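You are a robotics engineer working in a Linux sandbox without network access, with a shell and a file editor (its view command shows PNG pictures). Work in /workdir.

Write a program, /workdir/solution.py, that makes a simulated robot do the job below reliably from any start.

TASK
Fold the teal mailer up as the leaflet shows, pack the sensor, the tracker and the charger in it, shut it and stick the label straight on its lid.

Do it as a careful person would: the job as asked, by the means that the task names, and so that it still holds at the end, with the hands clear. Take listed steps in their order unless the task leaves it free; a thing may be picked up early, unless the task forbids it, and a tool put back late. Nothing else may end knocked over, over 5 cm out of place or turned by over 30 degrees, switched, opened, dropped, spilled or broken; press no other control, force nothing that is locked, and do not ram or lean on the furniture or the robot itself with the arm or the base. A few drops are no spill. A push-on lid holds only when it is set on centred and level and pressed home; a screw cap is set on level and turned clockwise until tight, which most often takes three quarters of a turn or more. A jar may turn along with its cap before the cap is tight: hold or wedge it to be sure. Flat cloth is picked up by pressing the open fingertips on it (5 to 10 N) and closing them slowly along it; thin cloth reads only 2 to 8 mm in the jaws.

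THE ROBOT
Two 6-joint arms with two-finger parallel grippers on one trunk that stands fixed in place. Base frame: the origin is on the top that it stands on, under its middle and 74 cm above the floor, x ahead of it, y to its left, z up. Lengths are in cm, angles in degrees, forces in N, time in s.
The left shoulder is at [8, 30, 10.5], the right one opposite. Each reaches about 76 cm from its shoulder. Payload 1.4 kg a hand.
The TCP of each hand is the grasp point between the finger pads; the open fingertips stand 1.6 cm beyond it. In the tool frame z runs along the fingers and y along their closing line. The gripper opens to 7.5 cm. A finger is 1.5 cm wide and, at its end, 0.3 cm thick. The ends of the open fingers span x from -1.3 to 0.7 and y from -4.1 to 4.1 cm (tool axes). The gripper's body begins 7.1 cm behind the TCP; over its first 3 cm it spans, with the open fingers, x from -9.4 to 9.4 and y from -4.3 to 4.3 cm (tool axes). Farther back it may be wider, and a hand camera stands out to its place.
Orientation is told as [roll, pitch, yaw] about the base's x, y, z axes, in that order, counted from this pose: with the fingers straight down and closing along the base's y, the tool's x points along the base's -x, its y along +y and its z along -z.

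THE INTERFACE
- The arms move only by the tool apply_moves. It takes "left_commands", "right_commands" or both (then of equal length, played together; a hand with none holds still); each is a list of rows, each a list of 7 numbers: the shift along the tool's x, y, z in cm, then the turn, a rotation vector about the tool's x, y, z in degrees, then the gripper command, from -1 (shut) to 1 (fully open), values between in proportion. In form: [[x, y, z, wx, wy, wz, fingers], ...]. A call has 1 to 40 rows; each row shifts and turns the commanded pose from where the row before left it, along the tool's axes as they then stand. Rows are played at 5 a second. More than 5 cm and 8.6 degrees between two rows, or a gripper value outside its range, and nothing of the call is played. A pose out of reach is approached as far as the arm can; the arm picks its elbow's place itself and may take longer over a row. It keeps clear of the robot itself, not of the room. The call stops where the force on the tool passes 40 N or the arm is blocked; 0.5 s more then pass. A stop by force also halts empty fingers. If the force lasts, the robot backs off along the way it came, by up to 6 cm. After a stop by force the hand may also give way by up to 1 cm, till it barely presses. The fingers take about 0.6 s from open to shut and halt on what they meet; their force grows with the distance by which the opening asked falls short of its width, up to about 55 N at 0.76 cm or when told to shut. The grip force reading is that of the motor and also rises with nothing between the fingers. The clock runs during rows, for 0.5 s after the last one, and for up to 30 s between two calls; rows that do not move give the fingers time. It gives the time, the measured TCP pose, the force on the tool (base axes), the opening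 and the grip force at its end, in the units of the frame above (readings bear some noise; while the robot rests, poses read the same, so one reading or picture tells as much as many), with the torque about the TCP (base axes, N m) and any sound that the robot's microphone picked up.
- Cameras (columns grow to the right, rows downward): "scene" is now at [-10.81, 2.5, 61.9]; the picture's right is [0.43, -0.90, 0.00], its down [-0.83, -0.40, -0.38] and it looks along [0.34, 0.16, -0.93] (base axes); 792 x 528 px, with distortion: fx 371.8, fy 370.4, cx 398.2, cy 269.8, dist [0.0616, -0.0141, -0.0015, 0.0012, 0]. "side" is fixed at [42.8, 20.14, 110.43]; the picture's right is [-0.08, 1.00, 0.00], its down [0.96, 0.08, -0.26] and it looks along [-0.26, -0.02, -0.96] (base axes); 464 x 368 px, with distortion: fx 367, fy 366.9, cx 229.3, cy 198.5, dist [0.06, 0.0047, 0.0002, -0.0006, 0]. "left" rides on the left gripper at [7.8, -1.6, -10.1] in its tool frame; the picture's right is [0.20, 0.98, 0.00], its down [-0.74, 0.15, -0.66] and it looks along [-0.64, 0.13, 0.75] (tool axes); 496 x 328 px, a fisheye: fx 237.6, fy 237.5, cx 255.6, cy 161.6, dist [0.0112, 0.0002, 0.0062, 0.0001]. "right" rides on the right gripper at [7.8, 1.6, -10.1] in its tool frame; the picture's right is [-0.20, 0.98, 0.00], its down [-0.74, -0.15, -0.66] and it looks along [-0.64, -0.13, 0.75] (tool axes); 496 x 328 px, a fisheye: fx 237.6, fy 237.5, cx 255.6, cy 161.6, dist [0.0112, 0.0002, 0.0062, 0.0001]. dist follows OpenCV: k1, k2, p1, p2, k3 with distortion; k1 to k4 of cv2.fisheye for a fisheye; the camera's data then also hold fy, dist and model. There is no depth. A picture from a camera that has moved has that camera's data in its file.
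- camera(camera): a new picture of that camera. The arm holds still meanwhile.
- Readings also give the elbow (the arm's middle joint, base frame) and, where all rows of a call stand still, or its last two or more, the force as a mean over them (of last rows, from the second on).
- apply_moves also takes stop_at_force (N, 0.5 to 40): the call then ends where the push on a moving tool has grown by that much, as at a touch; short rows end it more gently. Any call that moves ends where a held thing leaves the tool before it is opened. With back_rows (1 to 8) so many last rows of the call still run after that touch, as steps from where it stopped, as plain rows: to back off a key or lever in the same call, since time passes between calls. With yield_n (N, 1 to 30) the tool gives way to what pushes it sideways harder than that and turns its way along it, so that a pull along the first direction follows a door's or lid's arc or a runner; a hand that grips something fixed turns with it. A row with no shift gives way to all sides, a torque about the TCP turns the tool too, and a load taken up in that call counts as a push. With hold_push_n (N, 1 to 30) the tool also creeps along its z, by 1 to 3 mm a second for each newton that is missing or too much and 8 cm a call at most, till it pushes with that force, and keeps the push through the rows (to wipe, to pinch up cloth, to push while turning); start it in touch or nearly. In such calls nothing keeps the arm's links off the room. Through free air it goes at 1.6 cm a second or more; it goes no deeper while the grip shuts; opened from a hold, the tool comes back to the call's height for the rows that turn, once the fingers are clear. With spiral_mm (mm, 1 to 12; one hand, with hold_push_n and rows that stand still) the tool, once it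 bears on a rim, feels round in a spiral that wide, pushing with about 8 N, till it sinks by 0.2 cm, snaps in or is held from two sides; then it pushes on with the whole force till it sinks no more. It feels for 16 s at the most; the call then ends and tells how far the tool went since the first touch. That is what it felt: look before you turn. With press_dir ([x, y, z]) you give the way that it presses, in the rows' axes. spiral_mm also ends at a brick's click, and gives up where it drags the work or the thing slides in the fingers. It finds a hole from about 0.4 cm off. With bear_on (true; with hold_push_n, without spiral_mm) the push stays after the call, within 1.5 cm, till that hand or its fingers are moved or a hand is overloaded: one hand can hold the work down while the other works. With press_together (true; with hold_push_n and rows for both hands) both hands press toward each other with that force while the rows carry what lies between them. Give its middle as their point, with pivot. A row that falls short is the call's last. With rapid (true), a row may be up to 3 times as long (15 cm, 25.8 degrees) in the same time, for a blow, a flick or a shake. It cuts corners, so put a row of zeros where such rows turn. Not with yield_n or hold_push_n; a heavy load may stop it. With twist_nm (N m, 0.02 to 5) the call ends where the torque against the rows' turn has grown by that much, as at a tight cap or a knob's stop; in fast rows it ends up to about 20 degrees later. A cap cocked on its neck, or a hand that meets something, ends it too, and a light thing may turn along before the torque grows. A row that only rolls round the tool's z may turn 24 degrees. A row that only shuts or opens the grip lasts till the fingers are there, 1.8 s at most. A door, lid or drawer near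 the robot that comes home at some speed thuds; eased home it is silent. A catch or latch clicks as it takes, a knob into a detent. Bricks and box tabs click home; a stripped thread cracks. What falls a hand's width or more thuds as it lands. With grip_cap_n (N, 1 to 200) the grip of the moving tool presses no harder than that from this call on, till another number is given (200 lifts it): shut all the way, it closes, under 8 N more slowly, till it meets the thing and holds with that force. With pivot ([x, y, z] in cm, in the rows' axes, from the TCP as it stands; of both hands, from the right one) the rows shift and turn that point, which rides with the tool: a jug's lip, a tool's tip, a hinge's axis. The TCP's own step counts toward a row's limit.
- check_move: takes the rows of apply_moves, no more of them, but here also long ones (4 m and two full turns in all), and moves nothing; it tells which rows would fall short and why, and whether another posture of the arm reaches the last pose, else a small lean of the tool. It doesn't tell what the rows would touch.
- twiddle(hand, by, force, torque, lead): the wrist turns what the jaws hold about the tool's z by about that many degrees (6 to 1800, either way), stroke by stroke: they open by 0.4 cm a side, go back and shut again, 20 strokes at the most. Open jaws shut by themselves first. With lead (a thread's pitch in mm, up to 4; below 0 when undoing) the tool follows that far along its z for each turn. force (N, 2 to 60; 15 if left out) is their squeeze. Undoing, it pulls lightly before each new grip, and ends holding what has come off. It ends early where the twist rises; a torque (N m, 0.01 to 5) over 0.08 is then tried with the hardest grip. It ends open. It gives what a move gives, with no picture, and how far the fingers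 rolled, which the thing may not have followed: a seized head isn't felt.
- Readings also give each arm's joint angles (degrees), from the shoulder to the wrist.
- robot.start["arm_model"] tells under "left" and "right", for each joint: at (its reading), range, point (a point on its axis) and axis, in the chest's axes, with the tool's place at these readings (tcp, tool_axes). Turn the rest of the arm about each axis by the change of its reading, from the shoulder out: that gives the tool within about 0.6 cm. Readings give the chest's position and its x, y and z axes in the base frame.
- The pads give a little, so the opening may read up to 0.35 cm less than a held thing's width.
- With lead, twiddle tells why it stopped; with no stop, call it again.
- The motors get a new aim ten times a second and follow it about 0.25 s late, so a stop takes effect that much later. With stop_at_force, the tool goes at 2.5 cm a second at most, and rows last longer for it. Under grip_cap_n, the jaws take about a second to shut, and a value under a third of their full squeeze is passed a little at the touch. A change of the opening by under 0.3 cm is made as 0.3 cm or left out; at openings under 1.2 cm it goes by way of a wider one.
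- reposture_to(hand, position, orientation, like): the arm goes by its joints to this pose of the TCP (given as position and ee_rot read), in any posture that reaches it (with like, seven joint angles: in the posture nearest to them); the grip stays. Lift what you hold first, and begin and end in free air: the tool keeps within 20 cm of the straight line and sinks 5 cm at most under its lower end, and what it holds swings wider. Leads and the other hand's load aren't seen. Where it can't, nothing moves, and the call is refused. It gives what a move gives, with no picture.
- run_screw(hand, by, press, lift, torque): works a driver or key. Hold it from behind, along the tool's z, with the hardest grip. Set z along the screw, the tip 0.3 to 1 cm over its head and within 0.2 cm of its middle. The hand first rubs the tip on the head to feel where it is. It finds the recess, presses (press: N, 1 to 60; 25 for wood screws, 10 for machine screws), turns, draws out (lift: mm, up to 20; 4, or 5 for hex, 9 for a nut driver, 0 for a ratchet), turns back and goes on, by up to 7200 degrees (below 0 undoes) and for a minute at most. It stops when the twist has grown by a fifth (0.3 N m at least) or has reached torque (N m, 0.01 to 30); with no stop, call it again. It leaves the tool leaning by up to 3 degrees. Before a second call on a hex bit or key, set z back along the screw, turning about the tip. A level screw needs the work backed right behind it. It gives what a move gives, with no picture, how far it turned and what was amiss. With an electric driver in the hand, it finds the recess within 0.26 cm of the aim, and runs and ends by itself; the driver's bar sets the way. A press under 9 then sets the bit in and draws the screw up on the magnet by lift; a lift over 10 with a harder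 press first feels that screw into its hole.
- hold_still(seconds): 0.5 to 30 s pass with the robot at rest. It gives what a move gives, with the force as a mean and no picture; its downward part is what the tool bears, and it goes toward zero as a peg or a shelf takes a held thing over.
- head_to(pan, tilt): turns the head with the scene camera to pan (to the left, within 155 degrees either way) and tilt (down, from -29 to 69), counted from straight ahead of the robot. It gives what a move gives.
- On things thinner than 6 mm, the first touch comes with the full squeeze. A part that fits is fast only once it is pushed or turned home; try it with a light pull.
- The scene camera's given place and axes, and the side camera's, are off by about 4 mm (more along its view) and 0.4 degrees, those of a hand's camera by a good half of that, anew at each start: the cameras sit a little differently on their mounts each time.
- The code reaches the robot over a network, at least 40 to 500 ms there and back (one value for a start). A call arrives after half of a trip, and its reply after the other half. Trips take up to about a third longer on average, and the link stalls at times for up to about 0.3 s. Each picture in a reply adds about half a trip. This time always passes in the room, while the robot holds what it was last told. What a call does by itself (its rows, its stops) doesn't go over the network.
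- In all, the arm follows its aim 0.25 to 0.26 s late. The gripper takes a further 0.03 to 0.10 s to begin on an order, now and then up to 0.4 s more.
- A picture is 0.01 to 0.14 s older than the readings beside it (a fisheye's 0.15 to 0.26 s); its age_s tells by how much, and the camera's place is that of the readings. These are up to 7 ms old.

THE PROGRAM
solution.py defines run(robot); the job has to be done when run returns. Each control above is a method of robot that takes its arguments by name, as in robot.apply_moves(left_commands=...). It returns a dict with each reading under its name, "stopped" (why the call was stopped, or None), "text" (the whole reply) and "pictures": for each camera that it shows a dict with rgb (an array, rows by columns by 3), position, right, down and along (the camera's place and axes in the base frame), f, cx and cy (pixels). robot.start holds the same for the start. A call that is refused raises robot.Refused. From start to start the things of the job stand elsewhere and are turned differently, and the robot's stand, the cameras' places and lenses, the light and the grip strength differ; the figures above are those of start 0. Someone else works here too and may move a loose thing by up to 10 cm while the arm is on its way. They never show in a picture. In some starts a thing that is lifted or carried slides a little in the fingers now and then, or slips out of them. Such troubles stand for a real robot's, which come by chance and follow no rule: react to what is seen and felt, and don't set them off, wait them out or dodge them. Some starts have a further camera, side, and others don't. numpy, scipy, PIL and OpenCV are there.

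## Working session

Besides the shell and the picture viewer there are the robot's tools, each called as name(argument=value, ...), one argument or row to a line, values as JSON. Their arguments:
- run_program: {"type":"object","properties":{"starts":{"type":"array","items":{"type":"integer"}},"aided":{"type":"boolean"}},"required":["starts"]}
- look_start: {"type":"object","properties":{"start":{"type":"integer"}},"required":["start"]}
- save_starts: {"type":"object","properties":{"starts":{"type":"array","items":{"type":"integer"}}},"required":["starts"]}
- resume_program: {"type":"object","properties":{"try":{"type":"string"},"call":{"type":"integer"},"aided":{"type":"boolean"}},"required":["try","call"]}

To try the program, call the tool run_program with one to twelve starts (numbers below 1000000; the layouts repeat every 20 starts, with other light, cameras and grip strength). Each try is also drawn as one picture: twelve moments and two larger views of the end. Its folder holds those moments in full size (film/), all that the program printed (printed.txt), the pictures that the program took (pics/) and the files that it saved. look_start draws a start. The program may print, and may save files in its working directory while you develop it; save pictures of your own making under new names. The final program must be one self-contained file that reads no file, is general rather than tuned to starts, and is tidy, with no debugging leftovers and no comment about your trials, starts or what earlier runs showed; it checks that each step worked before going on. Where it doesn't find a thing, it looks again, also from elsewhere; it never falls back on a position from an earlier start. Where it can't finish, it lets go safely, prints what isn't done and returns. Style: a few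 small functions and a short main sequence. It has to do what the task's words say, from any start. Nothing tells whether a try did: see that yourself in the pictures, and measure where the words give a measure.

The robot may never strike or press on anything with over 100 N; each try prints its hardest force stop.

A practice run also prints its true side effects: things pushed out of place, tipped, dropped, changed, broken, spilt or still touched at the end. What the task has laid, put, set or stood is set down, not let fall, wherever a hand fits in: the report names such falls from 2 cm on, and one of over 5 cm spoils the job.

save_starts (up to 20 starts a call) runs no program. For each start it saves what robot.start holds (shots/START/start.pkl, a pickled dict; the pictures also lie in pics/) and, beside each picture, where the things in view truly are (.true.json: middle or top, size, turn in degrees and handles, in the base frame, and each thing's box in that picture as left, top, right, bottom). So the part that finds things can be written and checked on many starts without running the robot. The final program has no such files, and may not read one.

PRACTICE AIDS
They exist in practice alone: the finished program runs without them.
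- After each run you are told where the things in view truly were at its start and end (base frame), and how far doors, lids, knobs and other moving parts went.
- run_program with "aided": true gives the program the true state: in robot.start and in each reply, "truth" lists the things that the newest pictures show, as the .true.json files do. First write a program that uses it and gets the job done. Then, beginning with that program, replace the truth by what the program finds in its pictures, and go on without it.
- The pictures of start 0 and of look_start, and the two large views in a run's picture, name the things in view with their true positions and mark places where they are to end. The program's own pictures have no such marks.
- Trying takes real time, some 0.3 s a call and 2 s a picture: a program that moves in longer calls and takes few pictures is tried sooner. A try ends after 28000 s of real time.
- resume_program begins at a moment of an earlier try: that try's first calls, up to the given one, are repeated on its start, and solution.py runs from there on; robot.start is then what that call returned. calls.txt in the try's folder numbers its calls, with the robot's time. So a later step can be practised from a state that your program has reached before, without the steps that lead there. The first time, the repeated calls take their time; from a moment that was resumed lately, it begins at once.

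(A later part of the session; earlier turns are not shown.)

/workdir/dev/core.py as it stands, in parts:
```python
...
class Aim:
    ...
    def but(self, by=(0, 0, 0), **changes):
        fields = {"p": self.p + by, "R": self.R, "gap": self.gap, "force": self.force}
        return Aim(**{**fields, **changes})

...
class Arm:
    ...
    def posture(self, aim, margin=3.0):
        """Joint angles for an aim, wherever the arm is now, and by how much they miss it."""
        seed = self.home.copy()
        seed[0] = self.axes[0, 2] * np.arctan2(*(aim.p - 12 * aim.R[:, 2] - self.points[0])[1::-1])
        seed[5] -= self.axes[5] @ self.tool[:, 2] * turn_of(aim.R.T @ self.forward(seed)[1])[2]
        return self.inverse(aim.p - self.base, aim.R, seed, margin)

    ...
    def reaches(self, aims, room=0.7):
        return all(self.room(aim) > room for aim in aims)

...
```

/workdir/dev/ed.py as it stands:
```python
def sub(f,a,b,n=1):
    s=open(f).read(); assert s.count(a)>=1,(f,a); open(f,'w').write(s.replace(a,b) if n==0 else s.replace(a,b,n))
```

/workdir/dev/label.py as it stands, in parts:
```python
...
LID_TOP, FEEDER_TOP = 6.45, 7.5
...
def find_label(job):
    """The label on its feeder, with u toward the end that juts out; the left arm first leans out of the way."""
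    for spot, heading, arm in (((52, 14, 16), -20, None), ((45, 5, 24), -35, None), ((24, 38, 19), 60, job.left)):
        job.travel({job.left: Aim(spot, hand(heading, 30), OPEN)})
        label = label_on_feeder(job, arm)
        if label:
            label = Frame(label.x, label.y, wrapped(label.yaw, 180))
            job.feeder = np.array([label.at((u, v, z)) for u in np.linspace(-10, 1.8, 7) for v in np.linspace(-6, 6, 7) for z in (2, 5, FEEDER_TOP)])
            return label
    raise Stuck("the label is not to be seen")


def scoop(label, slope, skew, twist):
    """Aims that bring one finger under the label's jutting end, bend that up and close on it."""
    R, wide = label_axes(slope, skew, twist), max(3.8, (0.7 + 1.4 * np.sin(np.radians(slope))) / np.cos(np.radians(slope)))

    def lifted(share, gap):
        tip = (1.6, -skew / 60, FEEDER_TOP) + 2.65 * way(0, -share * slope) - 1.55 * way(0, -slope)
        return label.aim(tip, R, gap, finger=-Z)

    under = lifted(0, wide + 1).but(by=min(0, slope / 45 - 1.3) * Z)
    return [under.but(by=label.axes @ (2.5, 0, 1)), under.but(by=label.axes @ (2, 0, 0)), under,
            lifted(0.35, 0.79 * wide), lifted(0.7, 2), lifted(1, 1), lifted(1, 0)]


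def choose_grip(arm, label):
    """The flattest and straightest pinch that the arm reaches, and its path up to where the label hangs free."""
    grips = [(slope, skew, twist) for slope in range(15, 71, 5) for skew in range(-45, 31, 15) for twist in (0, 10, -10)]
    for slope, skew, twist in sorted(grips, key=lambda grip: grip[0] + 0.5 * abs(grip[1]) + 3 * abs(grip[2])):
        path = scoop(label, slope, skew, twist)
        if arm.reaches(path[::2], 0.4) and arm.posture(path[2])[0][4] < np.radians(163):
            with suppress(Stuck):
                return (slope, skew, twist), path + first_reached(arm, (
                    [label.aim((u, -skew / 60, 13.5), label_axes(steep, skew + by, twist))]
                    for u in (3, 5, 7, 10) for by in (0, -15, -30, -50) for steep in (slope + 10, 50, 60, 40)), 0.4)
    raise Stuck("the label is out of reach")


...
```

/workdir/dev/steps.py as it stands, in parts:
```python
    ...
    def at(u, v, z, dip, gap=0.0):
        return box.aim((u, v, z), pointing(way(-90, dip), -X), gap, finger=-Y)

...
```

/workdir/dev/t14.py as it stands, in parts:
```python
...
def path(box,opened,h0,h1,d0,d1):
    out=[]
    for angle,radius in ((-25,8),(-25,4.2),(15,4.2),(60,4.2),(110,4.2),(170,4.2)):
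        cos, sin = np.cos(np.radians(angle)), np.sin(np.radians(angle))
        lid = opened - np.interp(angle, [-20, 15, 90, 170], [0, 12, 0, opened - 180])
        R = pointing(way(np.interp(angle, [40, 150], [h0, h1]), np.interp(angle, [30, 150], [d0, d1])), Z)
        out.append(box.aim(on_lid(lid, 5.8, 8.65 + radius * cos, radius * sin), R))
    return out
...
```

```bash
cd /workdir/dev; cat lid.py pack.py; cat u3.py u8.py; cat kinjob.py
```

```text
from steps import *


def on_lid(opened, s, v, d=0.0):
    """A point s from the hinge and d under the lid, which stands open by that angle."""
    return np.array([-5.65, v, 6.45]) + s * way(0, -opened) + d * way(0, 90 - opened)


def fold_wing(job, side):
    """Hold the box by its front wall and crease one of the lid's wings."""
    place_box(job, 6, 0, -45 * side)
    box, (worker, holder), opened = job.box.on(side), job.arms[::side], 90 - job.folds["lid"]

    def grip(angle):
        along, out = way(0, -opened), turn(way(0, -opened), -angle) @ Y
        return box.aim(on_lid(opened, 6.0, 8.65) + 3.3 * out, pointing(-along - 0.8 * out, -out))

    start = job.folds.get(("wing", side), 0)
    pinch(job, holder, box.aim((5.65, -4.5, 4.0), hand(90, 48)), 5, 6 * Z)
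    pinch(job, worker, grip(start), 6 if start < 30 else 3.5, -5 * grip(start).R[:, 2])
    job.folds["wing", side] = 90
    crease(job, worker, grip, (start, 152, 92))
    loose = grip(92).but(gap=2.5)
    job.move({worker: [loose, loose, loose.but(by=box.axes @ (3.5 * way(0, 90 - opened)) - 2.5 * loose.R[:, 2])]})
    job.lift(holder, gap=4, by=6)


def fold_tuck(job):
    """Crease the tuck flap at the lid's end."""
    place_box(job, 6, 0, -45)
    box, arm, opened, start = job.box, job.right, 90 - job.folds["lid"], job.folds.get("tuck", 0)

    def grip(angle):
        out = way(0, angle - opened)
        return box.aim(on_lid(opened, 11.05, 3) + 3.6 * out, pointing(Y - out, -Y))

    pinch(job, arm, grip(start), 5, box.axes @ (5 * way(0, start - opened)))
    job.folds["tuck"] = 72
    crease(job, arm, grip, (start, 135, 80))
    loose = grip(80).but(gap=2.5)
    job.move({arm: [loose, loose, loose.but(by=box.axes @ (5 * way(0, 80 - opened)))]})


def fold_flaps(job):
    for side in (-1, 1):
        job.insist(lambda: fold_wing(job, side), lambda: job.folds["wing", side] > 80, "a wing of the lid does not stay in")
        job.captive.add(("wing", side))
    job.insist(lambda: fold_tuck(job), lambda: job.folds["tuck"] > 58, "the tuck flap does not stay bent")


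def close_lid(job):
    """Roll the lid down with one hand while the other keeps the tuck flap bent in behind the front wall."""
    box, (pusher, guide), start = job.box, job.arms, 90 - job.folds["lid"]

    def on_top(opened, push=0.0, ahead=0.0):
        R = pointing(way(0, np.interp(opened, [30, 100], [50, 25])), -Z)
        return box.aim(on_lid(opened, 8.8, -1, -0.25), R, 6, push * way(0, 90 - opened) + ahead * X)

    def on_tuck(opened, fold, push=0.0, r=3.8, off=0.3):
        out, face = way(0, fold - opened), way(0, fold - opened - 90)
        return box.aim(on_lid(opened, 11.05, 0) + r * out + off * face, pointing(way(90 - box.yaw, 18), -Y), force=-push * face)

    if start > 20:
        hold = box.aim((4.7, -3, 6.6), pointing(way(90 - box.yaw, 20), -Y))
        job.hover({guide: hold.but(by=5 * Z), pusher: on_top(start).but(by=box.axes @ (-4 * way(0, 90 - start)))})
        job.move({guide: [hold.but(by=1.5 * Z), hold, hold.but(force=-10 * Z)]}, 8)
        job.move({pusher: [on_top(start)] + [on_top(opened, 2.5) for opened in (115, 95, 78, 62, 50) if opened < start] + [on_top(42, 2.5, -1)]}, 8)
        local(job, box, guide, pusher); truth(job)  # DEV
        job.move({guide: [hold, hold.but(by=0.6 * Z), hold.but(by=box.axes @ (6, 0, 1)), on_tuck(42, 80, off=3)]}, 10)
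        for opened, fold, r, push in ((42, 85, 3.8, 0.5), (42, 103, 3.8, 2.5), (42, 120, 3.8, 4), (35, 120, 3.7, 4), (28, 118, 3.4, 4), (20, 112, 2.8, 4)):
            job.move({pusher: on_top(opened, 3, 0.5 * push - 1), guide: on_tuck(opened, fold, push, r)}, 4)
        local(job, box, guide, pusher); truth(job)  # DEV
        job.move({guide: [guide.aim.but(force=(0, 0, 0)), on_tuck(20, 100, r=2, off=5)], pusher: on_top(18, 3, -1)})
    else:
        job.hover({pusher: on_top(start).but(by=4 * Z)})
    job.folds.update({"lid": 90, "tuck": 90})
    job.move({pusher: [on_top(8, 4), on_top(0, 6), on_top(0, 12)]}, 5, rest=2)
    local(job, box, pusher); truth(job)  # DEV
    job.wait(CREEP)
    job.lift(pusher)


def shut(job):
    job.insist(lambda: close_lid(job), lambda: job.folds["lid"] > 84 and job.folds["tuck"] > 78, "the lid does not stay shut")
    job.folds.update({"lid": 90, "tuck": 90})
    job.captive.update(("lid", "tuck"))
from lid import *

SLOTS = {"sensor": 5.2, "charger": -5.2, "tracker": 0.0}


def holding(job, name):
    if abs(job.right.gap - SIZES[name][1]) > 0.8:
        raise Stuck(f"the {name} is not in the fingers")


def come_over(job, name, thing, grasp):
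    """Bring the hand over a thing and, after a closer look from it, down to just above; tells the aim on the thing."""
    arm = job.right
    job.travel({arm: thing.aim(*grasp).but(by=7 * Z, gap=OPEN)})
    closer = find_thing(name, job.plan((thing.x, thing.y), 16, SIZES[name][2], arm))
    job.compare_thing(name, closer, arm)  # DEV
    if closer:
        closer = Frame(closer.x, closer.y, thing.yaw + wrapped(closer.yaw - thing.yaw, 180))
        if closer.differs(thing, 2, 15):
            raise Stuck(f"the {name} has been moved")
    aim = (closer or thing).aim(*grasp)
    job.move({arm: aim.but(by=2.5 * Z)}, 10, rest=1)
    job.settle([arm])
    if np.linalg.norm((arm.pose()[0] - aim.p)[:2]) > 0.8:
        raise Stuck(f"the hand does not get over the {name}")
    return aim


def take(job, name, thing, grasp):
    arm, aim = job.right, come_over(job, name, thing, grasp)
    job.move({arm: [aim, aim, aim.but(gap=0)]}, 8, rest=4)
    show(job, arm, tag=name)  # DEV
    job.lift(arm, by=5)
    holding(job, name)


def set_down(job, name, aim, opening):
    arm = job.right
    job.move({arm: aim.but(by=1.5 * Z)}, 10, rest=1)
    job.settle([arm])
    job.move({arm: [aim, aim.but(force=-3 * Z)]}, 5, rest=1)
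    show(job, arm, tag='down')  # DEV
    holding(job, name)
    loose = aim.but(gap=arm.gap + opening)
    job.move({arm: [loose] * 3 + [loose.but(by=-3 * aim.R[:, 2]), loose.but(by=5 * Z - 3 * aim.R[:, 2])]})


def reachable_grasp(job, name, thing, tilts, room):
    """The first grasp across a thing's width, told in its frame, that the right hand has room for."""
    for tilt in tilts:
        for heading in (0, 180):
            grasp = (0, 0, 0.5), hand(heading, tilt), SIZES[name][1] + 2.4
            aim = thing.aim(*grasp)
            if job.right.reaches([aim, aim.but(by=7 * Z)], room) and job.allows(job.right, aim):
                return grasp
    return None


def draw_out(job, name, thing):
    """Slide a thing that lies too near the mast or the arm's foot toward the open table beside the mailer."""
    shift = (23, min(-12, surface(job.box, job.folds)[:, 1].min() - 5), 0) - thing.at((0, 0, 0))
    shift *= min(1, 15 / np.linalg.norm(shift))
    presses = [((0, 0, SIZES[name][2]), hand(heading, tilt)) for heading in range(0, 360, 15) for tilt in (-15, 15)]
    press = max(presses, key=lambda press: min(job.right.room(thing.aim(*press).but(by=by)) for by in (0, 7 * Z, shift)))
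    drag(job, job.right, come_over(job, name, thing, press), shift)


def parking(job, name):
    return {"sensor": Frame(job.edge - 12.7, -32, -80), "tracker": Frame(job.edge - 4.2, -35, 0), "charger": Frame(job.edge - 4.2, -28, 0)}[name]


def park(job, name):
    """Put a thing by, beyond the sweep of the blank and where it is easy to take again."""
    thing = job.find(name)
    grasp = reachable_grasp(job, name, thing, (20, 10, 0, -10, -20), 3)
    if grasp is None:
        draw_out(job, name, thing)
        return
    down, _ = first_reached(job.right, ([aim, aim.but(by=5 * Z)] for by in (0, 180, 15, -15, 165, 195)
                                        for aim in [parking(job, name).aim((0, 0, 0.5), turn(Z, by) @ grasp[1])]))
    take(job, name, thing, grasp)
    job.travel({job.right: down.but(by=5 * Z)})
    holding(job, name)
    set_down(job, name, down, 1.6)


def clear_table(job):
    for name in ("sensor", "tracker", "charger"):
        job.insist(lambda: park(job, name), lambda: not job.find(name).differs(parking(job, name), 2.5, 180), f"the {name} lies in the way", tries=7)


def put_in(job, name):
    arm, thing = job.right, job.find(name)
    grasp = reachable_grasp(job, name, thing, (20, 10, 30), 0.7)
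    if grasp is None:
        park(job, name)
        raise Stuck(f"the {name} had to be turned first")
    take(job, name, thing, grasp)
    job.lift(arm, by=4)
    job.look()
    down = job.box.aim((-0.4, SLOTS[name], 0.8), hand(180, 20, -2.3 * SLOTS[name]))
    job.travel({arm: down.but(by=9 * Z - 2 * down.R[:, 2] * (1, 1, 0))})
    holding(job, name)
    job.move({arm: down.but(by=-4 * down.R[:, 2])})
    set_down(job, name, down, 0.8)
    job.lift(arm, by=3)


def left_out(job, name):
    thing = find_thing(name, job.plan((17, -8), 38, SIZES[name][2]))
    job.compare_thing(name, thing, None)  # DEV
    return thing and (np.abs(job.box.local(thing.at((0, 0, 0)))) > (5.65, 9.8, 1)).any()


def pack(job):
    """Turn the box so that the label will go on easily, and lay the three things in it side by side."""
    (_, skew, _), _ = choose_grip(job.left, find_label(job))
    place_box(job, 8, -6, -55 - max(skew, 0))
    for name in SLOTS:
        job.insist(lambda: put_in(job, name), lambda: not left_out(job, name), f"the {name} is not in the mailer", tries=5)
from off import *
import label as LB
for s in range(20):
    t=things(s)['label']; f=Frame(*t['centre'][:2],wrapped(t['yaw']-90,180))
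    try: g,p=LB.choose_grip(L,f)
    except Stuck: g=None
    print(s,t['centre'],t['yaw'],round(f.yaw),g)
from off import *
import label as LB
for s,g in ((11,(50,-45,0)),(10,(30,-15,0)),(14,(65,30,0)),(3,(40,0,0)),(17,(20,-30,0)),(6,(60,-30,0))):
    t=things(s)['label']; f=Frame(*t['centre'][:2],wrapped(t['yaw']-90,180))
    print(s,*[f"{ik(L,a)[0]} {ik(L,a)[1]} {L.clearance(L.posture(a)[0]):.1f} |" for a in LB.scoop(f,*g)[::2]])
"""Kinematics-only stand-in: reports reach, joint margins and clearances of a step."""
from off import *
import core, job as jb, steps, lid, pack, label, main, builtins
from find import SIZES
class Fake:
    start=ST; n=0
class KJ(jb.Job):
    carrying=False
    def travel(s,*a,**k):
        s.mode='T'; s.ob=cKDTree(s.obstacles()); super().travel(*a,**k); s.mode=''
    mode=''
    def __init__(s,box,folds=None,things=None):
        super().__init__(Fake()); s.edge=34; s.box=box; s.folds=dict(folds or {}); s.things=things or {}; s.reset(); s.aside(); s.reset(); s.look()
    def reset(s): s.w={}; s.t=0
    def wait(s,t): s.t+=int(5*t)
    def look(s): pass
    def glimpse(s,loose): return s.box,{}
    def find(s,name): return s.things[name]
    def plan(s,*a,**k):
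        class P:
            def hide_dark(s): pass
        return P()
    def allows(s,*a): return True
    def compare_thing(s,*a): pass
    def compare_held(s,*a): pass
    def mark(s,k,v):
        if v<s.w.get(k,(1e9,))[0]: s.w[k]=(v,s.t)
    def play(s,ticks,**o):
        for tick in ticks:
            s.t+=1
            for arm,aim in tick.items():
                arm.worst=0; arm.command(aim); arm.q=arm.goal-arm.zero-arm.sag(arm.goal); arm.gap=aim.gap or (4 if s.carrying else .2); n=arm.name[0]
                d=np.degrees(arm.goal); lim=np.degrees(arm.limits); m=np.minimum(d-lim[:,0],lim[:,1]-d)
                s.mark(n+'miss',-arm.worst); s.mark(n+'clr',arm.clearance(arm.goal))
                for j in range(6): s.mark(f'{n}J{j+1}',m[j])
                c,r=arm.balls(arm.goal,aim.gap); B=list(range(14))
                if s.mode: s.mark(n+'Tob',(s.ob.query(c[:-8])[0]-r[:-8]).min())
                s.mark(n+'z',(c[B,2]-r[B]).min())
                if s.t%3==0: s.mark(n+'ob',(np.linalg.norm(c[B,None]-s.obstacles(),axis=2)-r[B,None]).min())
            (c,r),(c2,r2)=s.left.balls(s.left.goal),s.right.balls(s.right.goal); B=list(range(14))
            s.mark('arms',(np.linalg.norm(c[B,None]-c2[B],axis=2)-r[B,None]-r2[B]).min())
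        s.clicks=2
        return len(ticks),None
    def report(s,tag=''):
        lim={'miss':-.15,'clr':1.0,'z':0.3,'ob':0.0,'Tob':2.0,'rms':4}
        print(tag,s.t,*[f'{k}={v:.1f}@{t}' for k,(v,t) in s.w.items() if v<lim.get(k[1:],2.5)]); s.reset()
CUR=[None]
for m in (steps,lid,pack,label,jb): m.truth=m.show=m.local=lambda *a,**k:None
for m in (steps,label,lid,pack): m.close_on_card=lambda j,a,p:j.move({a:p},8,rest=3); m.print=lambda *a,**k:None
pack.choose_grip,pack.find_label=label.choose_grip,label.find_label
pack.find_thing=lambda name,plan:None
label.find_thing=lambda name,plan:CUR[0].box.__class__(*CUR[0].box.at((0,1.8,0))[:2],CUR[0].box.yaw)
label.find_held_label=lambda plan,tip,axes:(1.4,0,0)
label.label_on_feeder=lambda job,arm=None:job.things["label"]
_park=pack.park
def park(job,name):
    job.drawn=False; _park(job,name)
    if not job.drawn: job.things[name]=pack.parking(job,name)
_drag=pack.drag
def drag(job,arm,press,shift):
    _drag(job,arm,press,shift); job.drawn=True; print('   draw',press.p,shift)
    for n,t in job.things.items():
        if np.hypot(t.x-press.p[0],t.y-press.p[1])<1: job.things[n]=Frame(t.x+.6*shift[0],t.y+.6*shift[1],t.yaw)
pack.drag=drag
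pack.park=park
BOXED={'front':90,'back':90,'lid':-40,**{(n,s):90 for n in HALF_PANELS for s in (1,-1)},'tuck':75}
def layout(s):
    T=things(s); m=T['teal mailer']
    j=KJ(Frame(*m['centre'][:2],wrapped(m['yaw']-90)),{},{n:Frame(*T[n]['centre'][:2],T[n]['yaw']-90*(n=='label')) for n in SIZES}); CUR[0]=j
    return j
if __name__=='__main__':
    for s in map(int,sys.argv[1:]):
        j=layout(s); print('## layout',s)
        for step,_ in main.STEPS[1:]:
            j.carrying=step.__name__ in ('clear_table','pack')
            try: step(j); j.report('  '+step.__name__)
            except Stuck as e: print('  STUCK',step.__name__,e); break
```

```bash
cd /workdir/dev; cat see.py find.py
```

```text
from core import *

HALF_OUTLINE = [(11.93, 0), (11.93, 9.48), (11.75, 9.6), (11.7, 12.2), (10.25, 14.6), (5.65, 14.6), (5.65, 16.12),
                (5.35, 16.3), (5.05, 23.0), (-5.05, 23.0), (-5.35, 16.3), (-5.65, 16.12), (-5.65, 14.6),
                (-10.25, 14.6), (-11.7, 12.2), (-11.75, 9.6), (-11.95, 8.9), (-12.3, 9.6), (-13.0, 11.0),
                (-14.6, 12.6), (-16.9, 14.1), (-20.4, 14.1), (-22.2, 8.8), (-23.0, 8.65), (-23.0, 8.3),
                (-26.6, 8.3), (-27.6, 8.0), (-28.35, 7.3), (-28.65, 6.3), (-28.65, 0)]


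class View:
    """A picture with its lens and its place; axes holds right, down and along as columns."""

    def __init__(self, picture):
        self.rgb = picture["rgb"]
        self.place = np.array(picture["position"], float)
        self.axes = np.array([picture["right"], picture["down"], picture["along"]], float).T
        self.K = np.array([[picture["f"], 0, picture["cx"]], [0, picture["fy"], picture["cy"]], [0, 0, 1]])
        self.dist, self.fisheye = np.array(picture["dist"], float), picture["model"] == "fisheye"

    def project(self, points):
        x, y, z = np.moveaxis((np.asarray(points, float) - self.place) @ self.axes, -1, 0)
        k = self.dist
        if self.fisheye:
            r = np.hypot(x, y) + 1e-9
            t = np.minimum(np.arctan2(r, z), 1.7)
            scale = t * (1 + k[0] * t ** 2 + k[1] * t ** 4 + k[2] * t ** 6 + k[3] * t ** 8) / r
            u, v = x * scale, y * scale
        else:
            x, y = x / np.maximum(z, 1e-3), y / np.maximum(z, 1e-3)
            r = np.minimum(x * x + y * y, 2.5)
            scale = 1 + k[0] * r + k[1] * r ** 2 + k[4] * r ** 3
            u = x * scale + 2 * k[2] * x * y + k[3] * (r + 2 * x * x)
            v = y * scale + k[2] * (r + 2 * y * y) + 2 * k[3] * x * y
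        return np.stack([self.K[0, 0] * u + self.K[0, 2], self.K[1, 1] * v + self.K[1, 2]], -1)

    def rays(self, pixels):
        """Directions in the camera's own axes."""
        undo = cv2.fisheye.undistortPoints if self.fisheye else cv2.undistortPoints
        flat = undo(np.asarray(pixels, float).reshape(-1, 1, 2), self.K, self.dist).reshape(-1, 2)
        rays = np.c_[flat, np.ones(len(flat))]
        return rays / np.linalg.norm(rays, axis=1, keepdims=True)

    def plan(self, xs, ys, z):
        """The picture as seen from above on the level z, with x down the rows."""
        grid = np.stack([*np.meshgrid(xs, ys, indexing="ij"), np.full((len(xs), len(ys)), z)], -1)
        at = self.project(grid).astype(np.float32)
        return cv2.remap(self.rgb, at[..., 0], at[..., 1], cv2.INTER_CUBIC)


def tealness(rgb):
    r, g, b = np.moveaxis(cv2.GaussianBlur(rgb.astype(np.float32), (0, 0), 0.7), -1, 0)
    return np.minimum(g, b + 0.15 * g) - r


def card_border(view):
    """Pixels where the teal card ends against something that is not the dark robot."""
    teal, level = tealness(view.rgb), view.rgb.max(2).astype(np.float32)
    sure = cv2.morphologyEx(((teal > 0.25 * level) & (teal > 14)).astype(np.uint8), cv2.MORPH_OPEN, np.ones((3, 3)))
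    count, labels, stats, _ = cv2.connectedComponentsWithStats(sure)
    big = np.isin(labels, 1 + np.nonzero(stats[1:, 4] > 0.2 * stats[1:, 4].max(initial=1))[0]).astype(np.uint8)
    contours = cv2.findContours(big, cv2.RETR_EXTERNAL, cv2.CHAIN_APPROX_NONE)[0]
    pixels = np.vstack([np.zeros((0, 2))] + [c[::3, 0] for c in contours])
    slope = np.gradient(cv2.GaussianBlur(big.astype(np.float32), (0, 0), 2))
    out = -np.stack([map_coordinates(s, pixels.T[::-1], order=1) for s in slope[::-1]], -1)
    out /= np.linalg.norm(out, axis=1, keepdims=True) + 1e-9
    offsets = np.arange(-4, 6.01, 0.5)
    line = (pixels[:, None] + offsets[:, None] * out[:, None]).T[::-1]
    profile, light = (map_coordinates(image, line, order=1, cval=np.nan).T for image in (teal, level))
    inner, outer = profile[:, :2].mean(1), profile[:, -3:].mean(1)
    share = np.clip((profile - outer[:, None]) / (inner - outer + 1e-9)[:, None], 0, 1)
    good = (outer < 0.3 * inner) & (light[:, -3:].mean(1) > 0.55 * light[:, :2].mean(1))
    return (pixels + out * (offsets[0] - 0.25 + 0.5 * share.sum(1))[:, None])[good]


def outline_field():
    """Signed distance to the flat blank's outline, 20 cells a centimetre, from u = -40 and v = 0."""
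    inside = np.zeros((1300, 700), np.uint8)
    corners = (np.array(HALF_OUTLINE)[:, ::-1] + [0, 40]) * 20
    cv2.fillPoly(inside, [np.round(corners * 16).astype(np.int32)], 1, shift=4)
    out, within = (cv2.distanceTransform(mask, cv2.DIST_L2, 0) for mask in (1 - inside, inside))
    return cv2.GaussianBlur((out - within + inside - 0.5).astype(float) / 20, (0, 0), 1)


OUTLINE = outline_field()


def off_outline(place, axes, rays, pose):
    """By what angle each ray misses the outline of the flat blank that lies at pose (x, y, yaw)."""
    rays = rays @ axes.T
    reach = (0.25 - place[2]) / np.minimum(rays[:, 2], -0.05)
    u, v, _ = ((place + rays * reach[:, None] - [pose[0], pose[1], 0]) @ turn(Z, pose[2])).T
    miss = map_coordinates(OUTLINE, [(u + 40) * 20, np.abs(v) * 20], order=1, mode="nearest")
    return miss / reach * np.sqrt(np.maximum(-rays[:, 2], 0.05))


def find_flat(view):
    """Pose of the flat blank by search over the table."""
    rays = view.rays(card_border(view))
    down = rays @ view.axes.T
    spots = view.place + down * (-view.place[2] / down[:, 2:])
    rays = rays[spots[:, 0] > -12]
    if len(rays) < 60:
        return None
    middle = np.median(spots[spots[:, 0] > -12], 0)
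    fits = [least_squares(lambda pose: off_outline(view.place, view.axes, rays, pose) * 60,
                          [*(middle + turn(Z, yaw) @ [4, 0, 0])[:2], yaw], loss="cauchy", f_scale=0.7, x_scale=[1, 1, 3])
            for yaw in range(-75, 76, 15)]
    best = min(fits, key=lambda fit: fit.cost)
    return best.x if np.mean(np.abs(best.fun) < 0.5) > 0.5 else None


def robust_fit(misses, first, spread, widths, trust=0.2):
    """Gauss-Newton steps that heed only misses of about each width, and keep near the first guess."""
    x = np.array(first, float)
    for width in widths:
        miss = misses(x)
        slopes = np.stack([(misses(x + step) - miss) * 500 for step in np.diag(spread) / 500], 1)
        weights = trust / min(width, 2 * widths[-1]) ** 2 / (1 + (miss / width) ** 2) ** 2
        normal = slopes.T @ (slopes * weights[:, None]) + np.eye(len(x))
        x -= spread * np.linalg.solve(normal, slopes.T @ (weights * miss) + (x - first) / spread)
    return x


def shifted(place, axes, error):
    return place + axes @ error[:3], axes @ spin(np.radians(error[3:]))


def adjust(arm, errors):
    """Take on an arm's errors: joint zeros, camera mount and what is left of its base's shift."""
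    arm.zero, arm.mount = np.radians(errors[:6]), errors[6:12]
    (p0, R0, _), (p, R, _) = arm.forward(arm.home), arm.forward(arm.home + arm.zero)
    arm.base = errors[12:] + (p0 - R0 @ TIP) - (p - R @ TIP)


def hand_camera(arm, view, q):
    """Where a hand's camera truly was when the joints read q."""
    (p0, R0, _), (p, R, _) = arm.forward(q), arm.forward(q + arm.zero + arm.sag(q))
    return shifted(p + arm.base + R @ R0.T @ (view.place - p0), R @ R0.T @ view.axes, arm.mount)


def calibrate(arms, scene, shots, pose):
    """Fit the errors of both arms and of the scene camera to pictures of the flat blank."""
    rays = [view.rays(card_border(view)) for view in [scene] + [view for _, view, _ in shots]]
    spread = np.r_[[9.0] * 3, [0.35] * 6, ([0.3] * 3 + [3.0] * 3 + [0.2] * 6 + [0.2] * 3) * 2]

    def misses(x):
        for arm, errors in zip(arms, x[9:].reshape(2, -1)):
            adjust(arm, errors)
        cameras = [shifted(scene.place, scene.axes, x[3:9])] + [hand_camera(*shot) for shot in shots]
        return np.concatenate([off_outline(*camera, r, x[:3]) for camera, r in zip(cameras, rays)])

    x = robust_fit(misses, np.r_[pose, np.zeros(36)], spread, np.geomspace(0.07, 0.003, 24))
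    return x, misses(x)


def find_edge(view):
    """How far ahead the grey table ends above the brown floor."""
    xs = np.arange(28, 41, 0.05)
    plan = view.plan(xs, np.arange(-30, 22, 0.4), 0)
    r, _, b = np.moveaxis(cv2.GaussianBlur(plan.astype(np.float32), (1, 0), 0, sigmaY=3), -1, 0)
    fall = -np.gradient(b, axis=0) * (tealness(plan).max(0) < 14) * (r[-30:].mean(0) > 1.3 * b[-30:].mean(0))
    return float(np.median(xs[fall.argmax(0)][fall.max(0) > 0.6 * fall.max()]))
from see import *
from fold import *


class Plan:
    """A picture laid on a level and seen from above: rows run along x, columns along y."""

    def __init__(self, view, middle, reach, level=0.0, cell=0.2):
        offsets = np.arange(-reach, reach, cell)
        self.eye, self.level, self.cell, self.corner = view.place, level, cell, np.array(middle[:2]) - reach
        self.rgb = view.plan(middle[0] + offsets, middle[1] + offsets, level).astype(np.float32)
        self.heed = cv2.erode(np.float32(self.rgb.max(2) > 0), np.ones((5, 5)))
        grey = view.rgb[np.ptp(view.rgb, axis=2) < 0.12 * view.rgb.max(2)]
        self.table = np.median(grey[grey.max(1) > 0.75 * np.percentile(grey.max(1), 80)], 0)

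    def cells(self, points):
        flat = self.eye + (points - self.eye) * (self.level - self.eye[2]) / (points[:, 2:] - self.eye[2])
        return (flat[:, :2] - self.corner)[:, ::-1] / self.cell

    def hide(self, centres, radii):
        """Leave out what these balls cover."""
        for at, centre, radius in zip(self.cells(centres), centres, radii):
            drop, far = self.eye[2] - centre[2], np.linalg.norm(centre - self.eye)
            if drop > 5 and far > 18:
                size = radius * (self.eye[2] - self.level) / drop * np.sqrt(far / drop)
                cv2.circle(self.heed, np.round(at).astype(int), int(size / self.cell), 0, -1)

    def hide_dark(self):
        """Leave out the dark grey of the hands."""
        soft = cv2.GaussianBlur(self.rgb, (0, 0), 1)
        dark = (soft.max(2) < 0.6 * self.table.max()) & (np.ptp(soft, axis=2) < 0.25 * soft.max(2))
        self.heed *= 1 - cv2.dilate(cv2.erode(np.float32(dark), np.ones((3, 3))), np.ones((7, 7)))

    def paint(self, faces):
        canvas = np.zeros(np.multiply(self.heed.shape, 3), np.uint8)
        points = np.round((self.cells(np.vstack([corners for corners, _ in faces])) * 3 + 1) * 16).astype(np.int32)
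        for outline, (_, shade) in zip(np.split(points, np.cumsum([len(corners) for corners, _ in faces])), faces):
            cv2.fillPoly(canvas, [outline], 255 * shade, shift=4)
        return cv2.resize(canvas, self.heed.shape, interpolation=cv2.INTER_AREA) / np.float32(255)

    def misfit(self, seen, faces, blur):
        """Where the faces differ from what is seen, blurred over so many centimetres."""
        coarse = max(1, int(blur / self.cell))
        miss = cv2.resize((self.paint(faces) - seen) * self.heed, None, fx=1 / coarse, fy=1 / coarse, interpolation=cv2.INTER_AREA)
        return cv2.GaussianBlur(miss, (0, 0), blur / self.cell / coarse).ravel() * coarse * self.cell

    def cost(self, seen, faces, blur=0.2):
        return np.sum(self.misfit(seen, faces, blur) ** 2)

    def fit(self, seen, faces, first, steps, blurs):
        """Vary a model's values until its faces cover what is seen; those that do not show stay as they were."""
        x = first = np.array(first, float)
        for turn_by, blur in enumerate(blurs):
            def misses(x):
                return np.r_[self.misfit(seen, faces(x), blur), 0.06 * (x - first) / steps]

            miss, nudges = misses(x), np.diag(steps) * (-1) ** turn_by
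            slopes = np.stack([misses(x + nudge) - miss for nudge in nudges], 1)
            move = np.linalg.solve(slopes.T @ slopes + 0.005 * np.eye(len(x)), slopes.T @ miss) @ nudges
            x = min((x - share * move for share in (1, 0.4, 0)), key=lambda x: np.sum(misses(x) ** 2))
        return x


def mailer_faces(box, folds, eye):
    """Teal faces and bare cut edges of the mailer, the farthest panel first."""
    faces = []
    shapes = sorted(panels(box, folds).items(), key=lambda item: item[1][0][:, 2].mean() - 0.3 * np.linalg.norm(item[1][0].mean(0) - eye))
    for name, (corners, normal) in shapes:
        near, far = (corners + k * np.sign(normal @ (eye - corners[0])) * normal for k in (0.13, -0.13))
        faces.append((far, 1))
        faces += [(np.array([near[k], near[k + 1], far[k + 1], far[k]]), 0) for k in CUT[name]]
        faces.append((near, 1))
    return faces


def cut_edges(name):
    outline, hinges = PANELS[name][1], [np.add(child[0], child[-1]) / 2 for parent, child in PANELS.values() if parent == name]
    return [k for k in range(len(outline) - 1) if all(np.linalg.norm(np.add(outline[k], outline[k + 1]) / 2 - hinge) > 0.1 for hinge in hinges)]


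CUT = {name: cut_edges(name) for name in PANELS}


def teal_share(rgb):
    teal = tealness(rgb) / (cv2.GaussianBlur(rgb.max(2), (0, 0), 0.7) + 10)
    return np.clip((teal / np.median(teal[teal > 0.25]) - 0.15) / 0.7, 0, 1)


def find_mailer(plan, box, folds, loose):
    """Pose of the mailer and angles of its loose creases, starting from what they should be, or None."""
    seen, steps = teal_share(plan.rgb), np.r_[0.2, 0.2, 1, np.full(len(loose), 3)]
    first = np.r_[box.x, box.y, box.yaw, [folds[name] for name in loose]]

    def faces(x):
        return mailer_faces(Frame(*x[:3]), {**folds, **dict(zip(loose, x[3:]))}, plan.eye)

    def wrong(x):
        return plan.cost(np.maximum(seen, cv2.erode(plan.paint(faces(x)), np.ones((9, 9)))), faces(x), 0.4)

    def centred(yaw):
        x = np.r_[first[:2], yaw, first[3:]]
        there, here = (np.argwhere(mask * plan.heed > 0.5).mean(0) for mask in (seen, plan.paint(faces(x))))
        return np.r_[x[:2] + (there - here) * plan.cell, x[2:]]

    def refolded(x):
        for k, name in [*enumerate(loose, 3)] * 2:
            angles = [x[k], *range(-80 if name == "lid" or "ear" in name[0] else 0, 125, 8)]
            x = min((np.r_[x[:k], angle, x[k + 1:]] for angle in angles), key=lambda x: plan.cost(seen, faces(x), 0.4) + 0.02 * abs(x[k] - first[k]))
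        return x

    if np.sum(seen * plan.heed) * plan.cell ** 2 < 60:
        return None
    fits = []
    for guess in (lambda: first, lambda: refolded(first),
                  lambda: min(map(centred, box.yaw + np.arange(-110, 111, 10)), key=lambda x: plan.cost(seen, faces(x), 1.0)),
                  lambda: refolded(min(fits, key=wrong))):
        fits.append(plan.fit(seen, faces, guess(), steps, (1.5, 1, 1, 0.6, 0.6, 0.4, 0.4, 0.3, 0.3, 0.2, 0.2, 0.2)))
        if wrong(fits[-1]) < 2.5:
            break
    x = min(fits, key=wrong)
    plan.dbg = [round(float(wrong(x)), 1) for x in fits], seen, plan.paint(faces(x))  # DEV
    return (Frame(*x[:3]), dict(zip(loose, x[3:]))) if wrong(x) < 40 else None


SIZES = {"sensor": (7.0, 4.5, 1.8), "tracker": (6.2, 4.0, 1.7), "charger": (6.6, 4.4, 1.8), "label": (8.5, 6.0, 0.0)}
CORNERS = np.array([(1, 1, 0), (-1, 1, 0), (-1, -1, 0), (1, -1, 0)]) / 2


def likeness(name, plan):
    """How orange, black or white each cell is, in units of the table's brightness, with print filled in."""
    rgb = plan.rgb / plan.table
    tone = {"tracker": rgb[..., 0] - rgb[..., 2], "charger": -rgb.max(2) - np.ptp(rgb, axis=2)}.get(name, rgb.min(2))
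    size = int(1.0 / plan.cell) | 1
    return cv2.morphologyEx(np.float32(tone), cv2.MORPH_CLOSE, cv2.getStructuringElement(cv2.MORPH_ELLIPSE, (size, size)))


def best_oblong(plan, tone, size):
    """Place and heading of the oblong that stands out best on all four sides, and the tones in and around it."""
    offsets = np.arange(-int(7.5 / plan.cell), int(7.5 / plan.cell) + 1) * plan.cell
    grid, best = np.stack(np.meshgrid(offsets, offsets, indexing="ij"), -1), (-np.inf,)
    inland = cv2.erode(np.ones_like(tone), np.ones((int(11 / plan.cell),) * 2), borderValue=0) * plan.heed
    for yaw in range(0, 180, 10):
        local = grid @ turn(Z, yaw)[:2, :2]
        beyond = np.abs(local) - np.array(size[:2]) / 2
        inside, around = [], []
        for axis, sign in ((0, 1), (0, -1), (1, 1), (1, -1)):
            side = (beyond[..., 1 - axis] < -0.3) & (sign * local[..., axis] > 0)
            for means, middle in ((inside, -0.55), (around, 1.3)):
                strip = np.float32(side & (np.abs(beyond[..., axis] - middle) < 0.4))
                means.append(cv2.filter2D(tone, -1, strip / strip.sum()))
        inside, around = np.sort(inside, 0), np.sort(around, 0)
        score = (inside[:2].mean(0) - around[2:].mean(0)) * inland
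        at = np.unravel_index(score.argmax(), score.shape)
        best = max(best, (score[at], *(plan.corner + np.multiply(at, plan.cell)), yaw, inside[2][at], around[2][at]))
    return best


def find_thing(name, plan):
    """Pose of a thing whose top lies on the plan's level, or None if nothing there is like it."""
    tone, size = likeness(name, plan), SIZES[name]
    contrast, x, y, yaw, inside, around = best_oblong(plan, tone, size)

    def faces(pose):
        top = CORNERS * size @ turn(Z, -pose[2]) + (pose[0], pose[1], plan.level)
        foot = top - 0.85 * size[2] * Z * (name != "sensor")
        return [(np.array([top[k - 1], top[k], foot[k], foot[k - 1]]), 1) for k in range(4)] + [(top, 1)]

    near = cv2.dilate(plan.paint(faces((x, y, yaw))), np.ones((int(2.4 / plan.cell),) * 2))
    seen = np.clip((tone - around) / max(inside - around, 0.01) * 2 - 0.5, 0, 1) * near
    outlines = cv2.findContours(np.uint8(seen > 0.7), cv2.RETR_EXTERNAL, cv2.CHAIN_APPROX_SIMPLE)[0]
    seen = cv2.drawContours(np.float32(seen), outlines, -1, 1, -1)
    pose = plan.fit(seen, faces, (x, y, yaw), (0.15, 0.15, 3), (0.8, 0.5, 0.3, 0.3, 0.2, 0.2))
    plan.dbg = (contrast, inside, around, plan.cost(seen, faces(pose)), seen, plan.paint(faces(pose)))  # DEV
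    return Frame(*pose) if contrast > 0.2 and plan.cost(seen, faces(pose)) < 3.5 else None


def find_held_label(plan, tip, axes):
    """How far the label reaches behind the fingertips, its shift to their left and its turn from these axes, or None."""
    seen = np.clip(likeness("label", plan) * 3 - 1.3, 0, 1)

    def faces(x):
        return [(tip + (CORNERS * SIZES["label"] + (x[0] - 4.25, x[1], 0)) @ (axes @ turn(Z, x[2]) @ turn(Y, -x[3])).T, 1)]

    x = plan.fit(seen, faces, (1.4, 0, 0, 6), (0.2, 0.2, 2, 0.5), (1.5, 1, 0.6, 0.4, 0.3, 0.2, 0.2))
    near = cv2.dilate(plan.paint(faces(x)), np.ones((9, 9)))
    plan.dbg = x, plan.cost(seen * near, faces(x)), seen, plan.paint(faces(x))  # DEV
    return x[:3] if plan.cost(seen * near, faces(x)) < 5 < np.sum(seen * near * plan.heed) * plan.cell ** 2 else None
```

```bash
cd /workdir/dev; cat harness.py; cat pr.sh; cat replay.py
```

```text
import os, pickle, time, builtins, traceback
np.set_printoptions(precision=2, suppress=True, linewidth=220)
TRUE = {}
def print(*a, **k):
    with open('log.txt', 'a') as f: builtins.print(*a, **k, file=f)


USUAL = ('text', 'clock', 'chest position', 'chest axes', 'head pan, tilt', 'pictures', 'truth')


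class Counting:
    """Dev only: counts the calls, and keeps the truth and readings beside each picture."""
    def __init__(s, robot, n=0): s.robot, s.n, s.start, s.Refused, s.log, s.last, s.shot = robot, n, robot.start, robot.Refused, [], robot.start, {}
    def __getattr__(s, name):
        def call(**k):
            s.n += 1
            if name == 'apply_moves' and BREAK and s.n >= BREAK[0] and len(next(iter(k.values()))) > 12:
                BREAK.pop(0); s.robot.apply_moves(**{a: b[:len(b) // 2] for a, b in k.items()}); raise s.Refused('fake')
            r = getattr(s.robot, name)(**k)
            if 'truth' in r: TRUE.update({t['name']: t for t in r['truth']})
            if name == 'camera':
                s.shot = {t['name']: t for t in r.get('truth', [])}
                s.log.append((s.n, k['camera'], r.get('truth'), s.last.get('left_joint angles'), s.last.get('right_joint angles')))
            elif name != 'check_move':
                s.last = r
                odd = [f'{k[:26]}: {str(v)[:90]}' for k, v in r.items() if k not in USUAL and not k.startswith(('left_', 'right_')) and 'allow' not in k and not k.startswith('stopped in') and v]
                if odd: print('     !', s.n, r['clock'], *odd)
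            return r
        return call


def show(job, *arms, tag=''):
    for a in arms:
        p, R = a.pose()
        print('   ', job.robot.n, job.robot.last['clock'], tag, a.name[0], 'aim', a.aim.p.round(1), 'err', (p - a.aim.p).round(1), np.degrees(turn_of(R @ a.aim.R.T)).round(), 'F', a.force.round(), 'w', a.gap)


def local(job, box, *arms):
    for a in arms:
        at = lambda p: box.local(p).round(1)
        p, R = a.pose()
        print('   ', job.robot.n, job.robot.last['clock'], a.name[0], 'aim', at(a.aim.p), 'is', at(p), 'rot', round(np.degrees(np.linalg.norm(turn_of(R @ a.aim.R.T)))), 'F', (box.axes.T @ a.force).round(), 'w', a.gap)


NAMES = {'outer': 'outer wall', 'top': 'wall top', 'inner': 'inner wall', 'wing': 'lid wing', 'front': 'front wall', 'back': 'back wall', 'tuck': 'tuck flap'}
def true_name(k): return 'teal mailer ' + (NAMES.get(k, k) if isinstance(k, str) else ('right ' if k[1] > 0 else 'left ') + NAMES.get(k[0], k[0]))
def true_folds(T): return {k: T[true_name(k)]['now'] for k in PANELS if true_name(k) in T}
def short(k): return k[:5] if isinstance(k, str) else k[0].replace('front ear', 'fe').replace('back ear', 'be') + '+-'[k[1] < 0]
def true_box(): t = TRUE['teal mailer']; return np.array([*t['centre'][:2], wrapped(t['yaw'] - 90)])


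def truth(job, tag=''):
    if not TRUE: return
    job.robot.camera(camera='side' if job.has_side else 'scene')
    t = job.robot.shot.get('teal mailer')
    print('    T', job.robot.n, tag, t and f"box {true_box().round(1)} z {t['centre'][2]} tilt {t['tilt']}",
          *[f'{short(k)} {v:.0f}' for k, v in true_folds(job.robot.shot).items() if abs(v) > 1.5 and (k not in job.captive or abs(v - 90) > 6)])


def compare(job, found, plan, loose):
    out = ['  L' if loose else '  l', job.robot.n, job.robot.last['clock'], getattr(plan, 'dbg', [None])[0]]
    if found:
        x = np.array([found[0].x, found[0].y, found[0].yaw]); out.append(x.round(1))
    if 'teal mailer' in TRUE:
        T, now, t = true_folds(TRUE), true_folds(job.robot.shot), true_box()
        out += ['err', np.r_[x[:2] - t[:2], wrapped(x[2] - t[2])].round(1)] if found else ['NOT FOUND', t]
        if TRUE['teal mailer']['tilt'] > 2: out.append(f"tilt {TRUE['teal mailer']['tilt']}")
        if found and loose:
            out += [f"{short(k)} {found[1][k]:.0f}/{T.get(k, np.nan):.0f}{'' if k in now else '?'}" for k in loose]
            out += [f"({short(k)} {job.folds.get(k, 0):.0f}/{v:.0f})" for k, v in now.items() if k not in loose and abs(v - job.folds.get(k, 0)) > 6]
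    elif found: out += [f"{short(k)} {found[1][k]:.0f}" for k in loose]
    print(*out)
    if hasattr(plan, 'dbg'):
        cv2.imwrite(f'fit_{job.robot.n:04}.jpg', np.hstack([plan.rgb[..., ::-1], np.dstack([plan.heed * 60, plan.dbg[1] * 255, plan.dbg[2] * 255])]).clip(0, 255).astype(np.uint8))


def compare_thing(job, name, thing, arm):
    out = ['  F', job.robot.n, name, arm.name if arm else 'scene', thing and np.array([thing.x, thing.y, thing.yaw]).round(1)]
    if name in TRUE:
        t = TRUE[name]; yaw = t['yaw'] - 90 * (name == 'label')
        out += ['err', np.r_[thing.x - t['centre'][0], thing.y - t['centre'][1], wrapped(thing.yaw - yaw, 180)].round(1)] if thing else ['true', t['centre'], yaw]
        out += [f"z {t['centre'][2]} tilt {t.get('tilt')}", '' if name in job.robot.shot else 'STALE']
    print(*out)


def compare_held(job, plan, shown):
    out = ['  H', job.robot.n, plan.dbg[0].round(1), round(float(plan.dbg[1]), 1)]
    if 'label' in TRUE:
        t = TRUE['label']; out += ['true', (shown.axes.T @ (np.array(t['centre']) - job.left.pose()[0])).round(1), round(wrapped(t['yaw'] - 90 - shown.yaw, 180)), t.get('tilt')]
    print(*out)
    cv2.imwrite(f'fit_{job.robot.n:04}.jpg', np.hstack([plan.rgb[..., ::-1], np.dstack([plan.heed * 60, plan.dbg[2] * 255, plan.dbg[3] * 255])]).clip(0, 255).astype(np.uint8))


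Job.compare, Job.compare_thing, Job.compare_held = compare, compare_thing, compare_held
Job.depth = Job.k = Job.skip = Job.step = 0


def mark(start):
    return (start['clock'], tuple(start['left_joint angles']), tuple(start['right_joint angles']))


class Enough(Exception): pass


def checkpoint(job, step, k, tag):
    job.wait(0.5)
    name = f'ck_{step}_{k}'
    pickle.dump((step, k, job.robot.n, freeze({'TRUE': TRUE, **{a: b for a, b in job.__dict__.items() if a not in ('robot', 'arms')}})), open(name + '.pkl', 'wb'))
    open(name + '.mark', 'w').write(repr(mark(job.robot.last)))
    print(f'== {step}.{k} {tag} call {job.robot.n} t {job.robot.last["clock"]} cpu {time.process_time():.0f}')
    pickle.dump(job.robot.log, open('log.pkl', 'wb'))
    if (step, k) >= LAST: raise Enough


plain_insist = Job.insist
def insist(job, act, done, failure, tries=3):
    top = job.depth == 0 and 'put in place' not in failure
    if top:
        job.k += 1
        if job.k <= job.skip: return
    job.depth += 1
    count = [0]
    def counted():
        count[0] += 1
        if count[0] > 1: print('  AGAIN', count[0], failure)
        act()
    try: plain_insist(job, counted, done, failure, tries)
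    finally: job.depth -= 1
    if top: checkpoint(job, job.step, job.k, failure[:30])
Job.insist = insist


def run(robot):
    state = None
    if robot.start['clock'] > 0:
        import glob
        for path in sorted(glob.glob('/workdir/runs/*/ck_*.mark'), reverse=True):
            if open(path).read() == repr(mark(robot.start)):
                state = pickle.load(open(path[:-5] + '.pkl', 'rb')); print('resumed', path); break
    if state is None:
        robot = Counting(robot); job = Job(robot); done = skip = 0
        job.has_side = 'side' in robot.start['pictures']
    else:
        done, skip, n, fields = state
        robot = Counting(robot, n); job = Job.__new__(Job); job.__dict__.update(thaw(fields)); job.robot = robot
        job.arms = job.left, job.right; TRUE.update(job.__dict__.pop('TRUE', {}))
    try:
        for k, (step, _) in list(enumerate(STEPS))[done:]:
            job.step, job.k, job.depth, job.skip = k, 0, 0, skip if k == done else 0
            step(job)
            if job.k == 0 or k == len(STEPS) - 1: checkpoint(job, k + 1, 0, step.__name__)
        print('ALL DONE')
    except Enough:
        pass
    except (Stuck, robot.Refused) as why:
        print('STUCK', repr(why), job.robot.n)
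        with suppress(Stuck, robot.Refused):
            job.let_go()
            job.aside()
    except Exception:
        print('CRASH', traceback.format_exc())
    finally:
        pickle.dump(robot.log, open('log.pkl', 'wb'))


def freeze(x):
    if isinstance(x, dict): return {k: freeze(v) for k, v in x.items()}
    if isinstance(x, (list, tuple)): return type(x)(freeze(v) for v in x)
    if type(x).__name__ in globals() and hasattr(x, '__dict__'): return {'__class__': type(x).__name__, **freeze(x.__dict__)}
    return x


def thaw(x):
    if isinstance(x, dict):
        x = {k: thaw(v) for k, v in x.items()}
        if '__class__' in x:
            c = globals()[x.pop('__class__')]; o = c.__new__(c); o.__dict__.update(x); return o
        return x
    if isinstance(x, (list, tuple)): return type(x)(thaw(v) for v in x)
    return x


LAST, BREAK = (99, 0), []
#!/bin/bash
# pr.sh run [start] [from-regex] : compact log
for f in /workdir/runs/$1_start${2:-*}/log.txt; do echo "## $f"; sed -n "/${3:-.}/,\$p" $f | grep -v '^  l .*err \[.\{0,1\}0\.[0-4]* .\{0,1\}0\.[0-6]* ' | sed 's/  */ /g; s/\[ /[/g; s/ \]/]/g; s/z 0.9 tilt 0//; s/hand out of reach, a: row [0-9]* //; s/the arm would meet/meet/' | awk '{k=($1=="!")?$4" "$5" "$8:""; if(k!=""&&k==p){c++;next} if(c)print "   (+"c" more)"; c=0; p=k; print}' | cut -c1-${W:-230}; done
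"""offline helper: job from a checkpoint, with the pictures of that run"""
import sys,pickle,glob,json,importlib.util,os
import numpy as np, cv2
os.chdir('/tmp')
spec=importlib.util.spec_from_file_location('sol','/workdir/solution.py'); S=importlib.util.module_from_spec(spec); spec.loader.exec_module(S)
def load(f):
    j=json.load(open(f[:-4]+'.json')); j['rgb']=cv2.imread(f)[...,::-1].copy(); return S.View(j)
class Shots:
    def __init__(s,run):
        s.dir=f'/workdir/runs/{run}'; s.log=pickle.load(open(s.dir+'/log.pkl','rb'))
        s.files=[f for f in sorted(glob.glob(s.dir+'/pics/*.png')) if not f.split('/')[-1].startswith('000')]
    def job(s,ck,n):
        job=S.Job.__new__(S.Job); job.__dict__.update(S.thaw(pickle.load(open(f'{s.dir}/ck_{ck}.pkl','rb'))[3])); job.arms=job.left,job.right
        k=[e[0] for e in s.log].index(n); e=s.log[k]
        job.left.q,job.right.q=(np.radians(q)[S.JOINTS] for q in e[3:5])
        job.picture=lambda name: load(s.files[k]); job.T={t['name']:t for t in e[2] or []}
        return job
```

```bash
cd /workdir/dev; python3 - <<'E'
from ed import sub
sub('label.py','''    under = lifted(0, wide + 1).but(by=min(0, slope / 45 - 1.3) * Z)
    return [under.but(by=label.axes @ (2.5, 0, 1)), under.but(by=label.axes @ (2, 0, 0)), under,
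''','''    under, out = lifted(0, wide + 1).but(by=min(0, slope / 45 - 1.3) * Z), 0.7 + 1.55 * np.cos(np.radians(slope))
    return [under.but(by=label.axes @ (out + 0.3, 0, 0.5)), under.but(by=label.axes @ (out, 0, 0)), under,
''')
sub('label.py','if arm.reaches(path[::2], 0.4) and','if arm.reaches(path[2::2], 0.3) and arm.posture(path[0])[1] < 0.4 and')
sub('label.py','''            job.feeder = np.array([label.at((u, v, z)) for u in np.linspace(-10, 1.8, 7) for v in np.linspace(-6, 6, 7) for z in (2, 5, FEEDER_TOP)])
''','''            body = [(u, v, z) for u in np.linspace(-10, 1.8, 7) for v in np.linspace(-6, 6, 7) for z in (2, 5, FEEDER_TOP)]
            job.feeder = np.array([label.at(p) for p in body + [(4, v, FEEDER_TOP) for v in range(-3, 4)]])
''')
E
python3 u3.py
```

```text
0 [14.0, 58.0, 7.5] 71.0 -19 (25, -15, 0)
1 [9.0, 60.7, 7.5] 99.0 9 (30, -30, 0)
2 [11.5, 49.9, 7.5] 62.0 -28 (15, -30, 0)
3 [4.3, 49.1, 7.5] 64.0 -26 (25, 0, 0)
4 [-1.4, 56.8, 7.5] 100.0 10 (25, -15, 0)
5 [5.5, 50.1, 7.5] 108.0 18 (35, -30, 0)
6 [13.8, 54.4, 7.5] 126.0 36 (60, -30, 0)
7 [10.2, 59.8, 7.5] 126.0 36 (45, -45, 0)
8 [3.2, 50.4, 7.5] 85.0 -5 (15, -30, 0)
9 [16.9, 51.1, 7.5] 88.0 -2 (30, -45, 0)
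10 [2.0, 48.1, 7.5] 85.0 -5 (25, -15, 0)
11 [13.2, 53.2, 7.5] 119.0 29 (55, -30, 0)
12 [14.9, 51.8, 7.5] 59.0 -31 (25, -15, 0)
13 [9.3, 58.4, 7.5] 89.0 -1 (20, -30, 0)
14 [3.7, 45.2, 7.5] 58.0 -32 (60, 30, 0)
15 [7.7, 57.5, 7.5] 51.0 -39 (20, 0, 0)
16 [-0.7, 49.0, 7.5] 57.0 -33 (35, 30, 0)
17 [9.1, 49.6, 7.5] 72.0 -18 (20, -30, 0)
18 [19.6, 56.1, 7.5] 70.0 -20 (20, -30, 0)
19 [8.6, 51.9, 7.5] 65.0 -25 (20, -15, 0)
```

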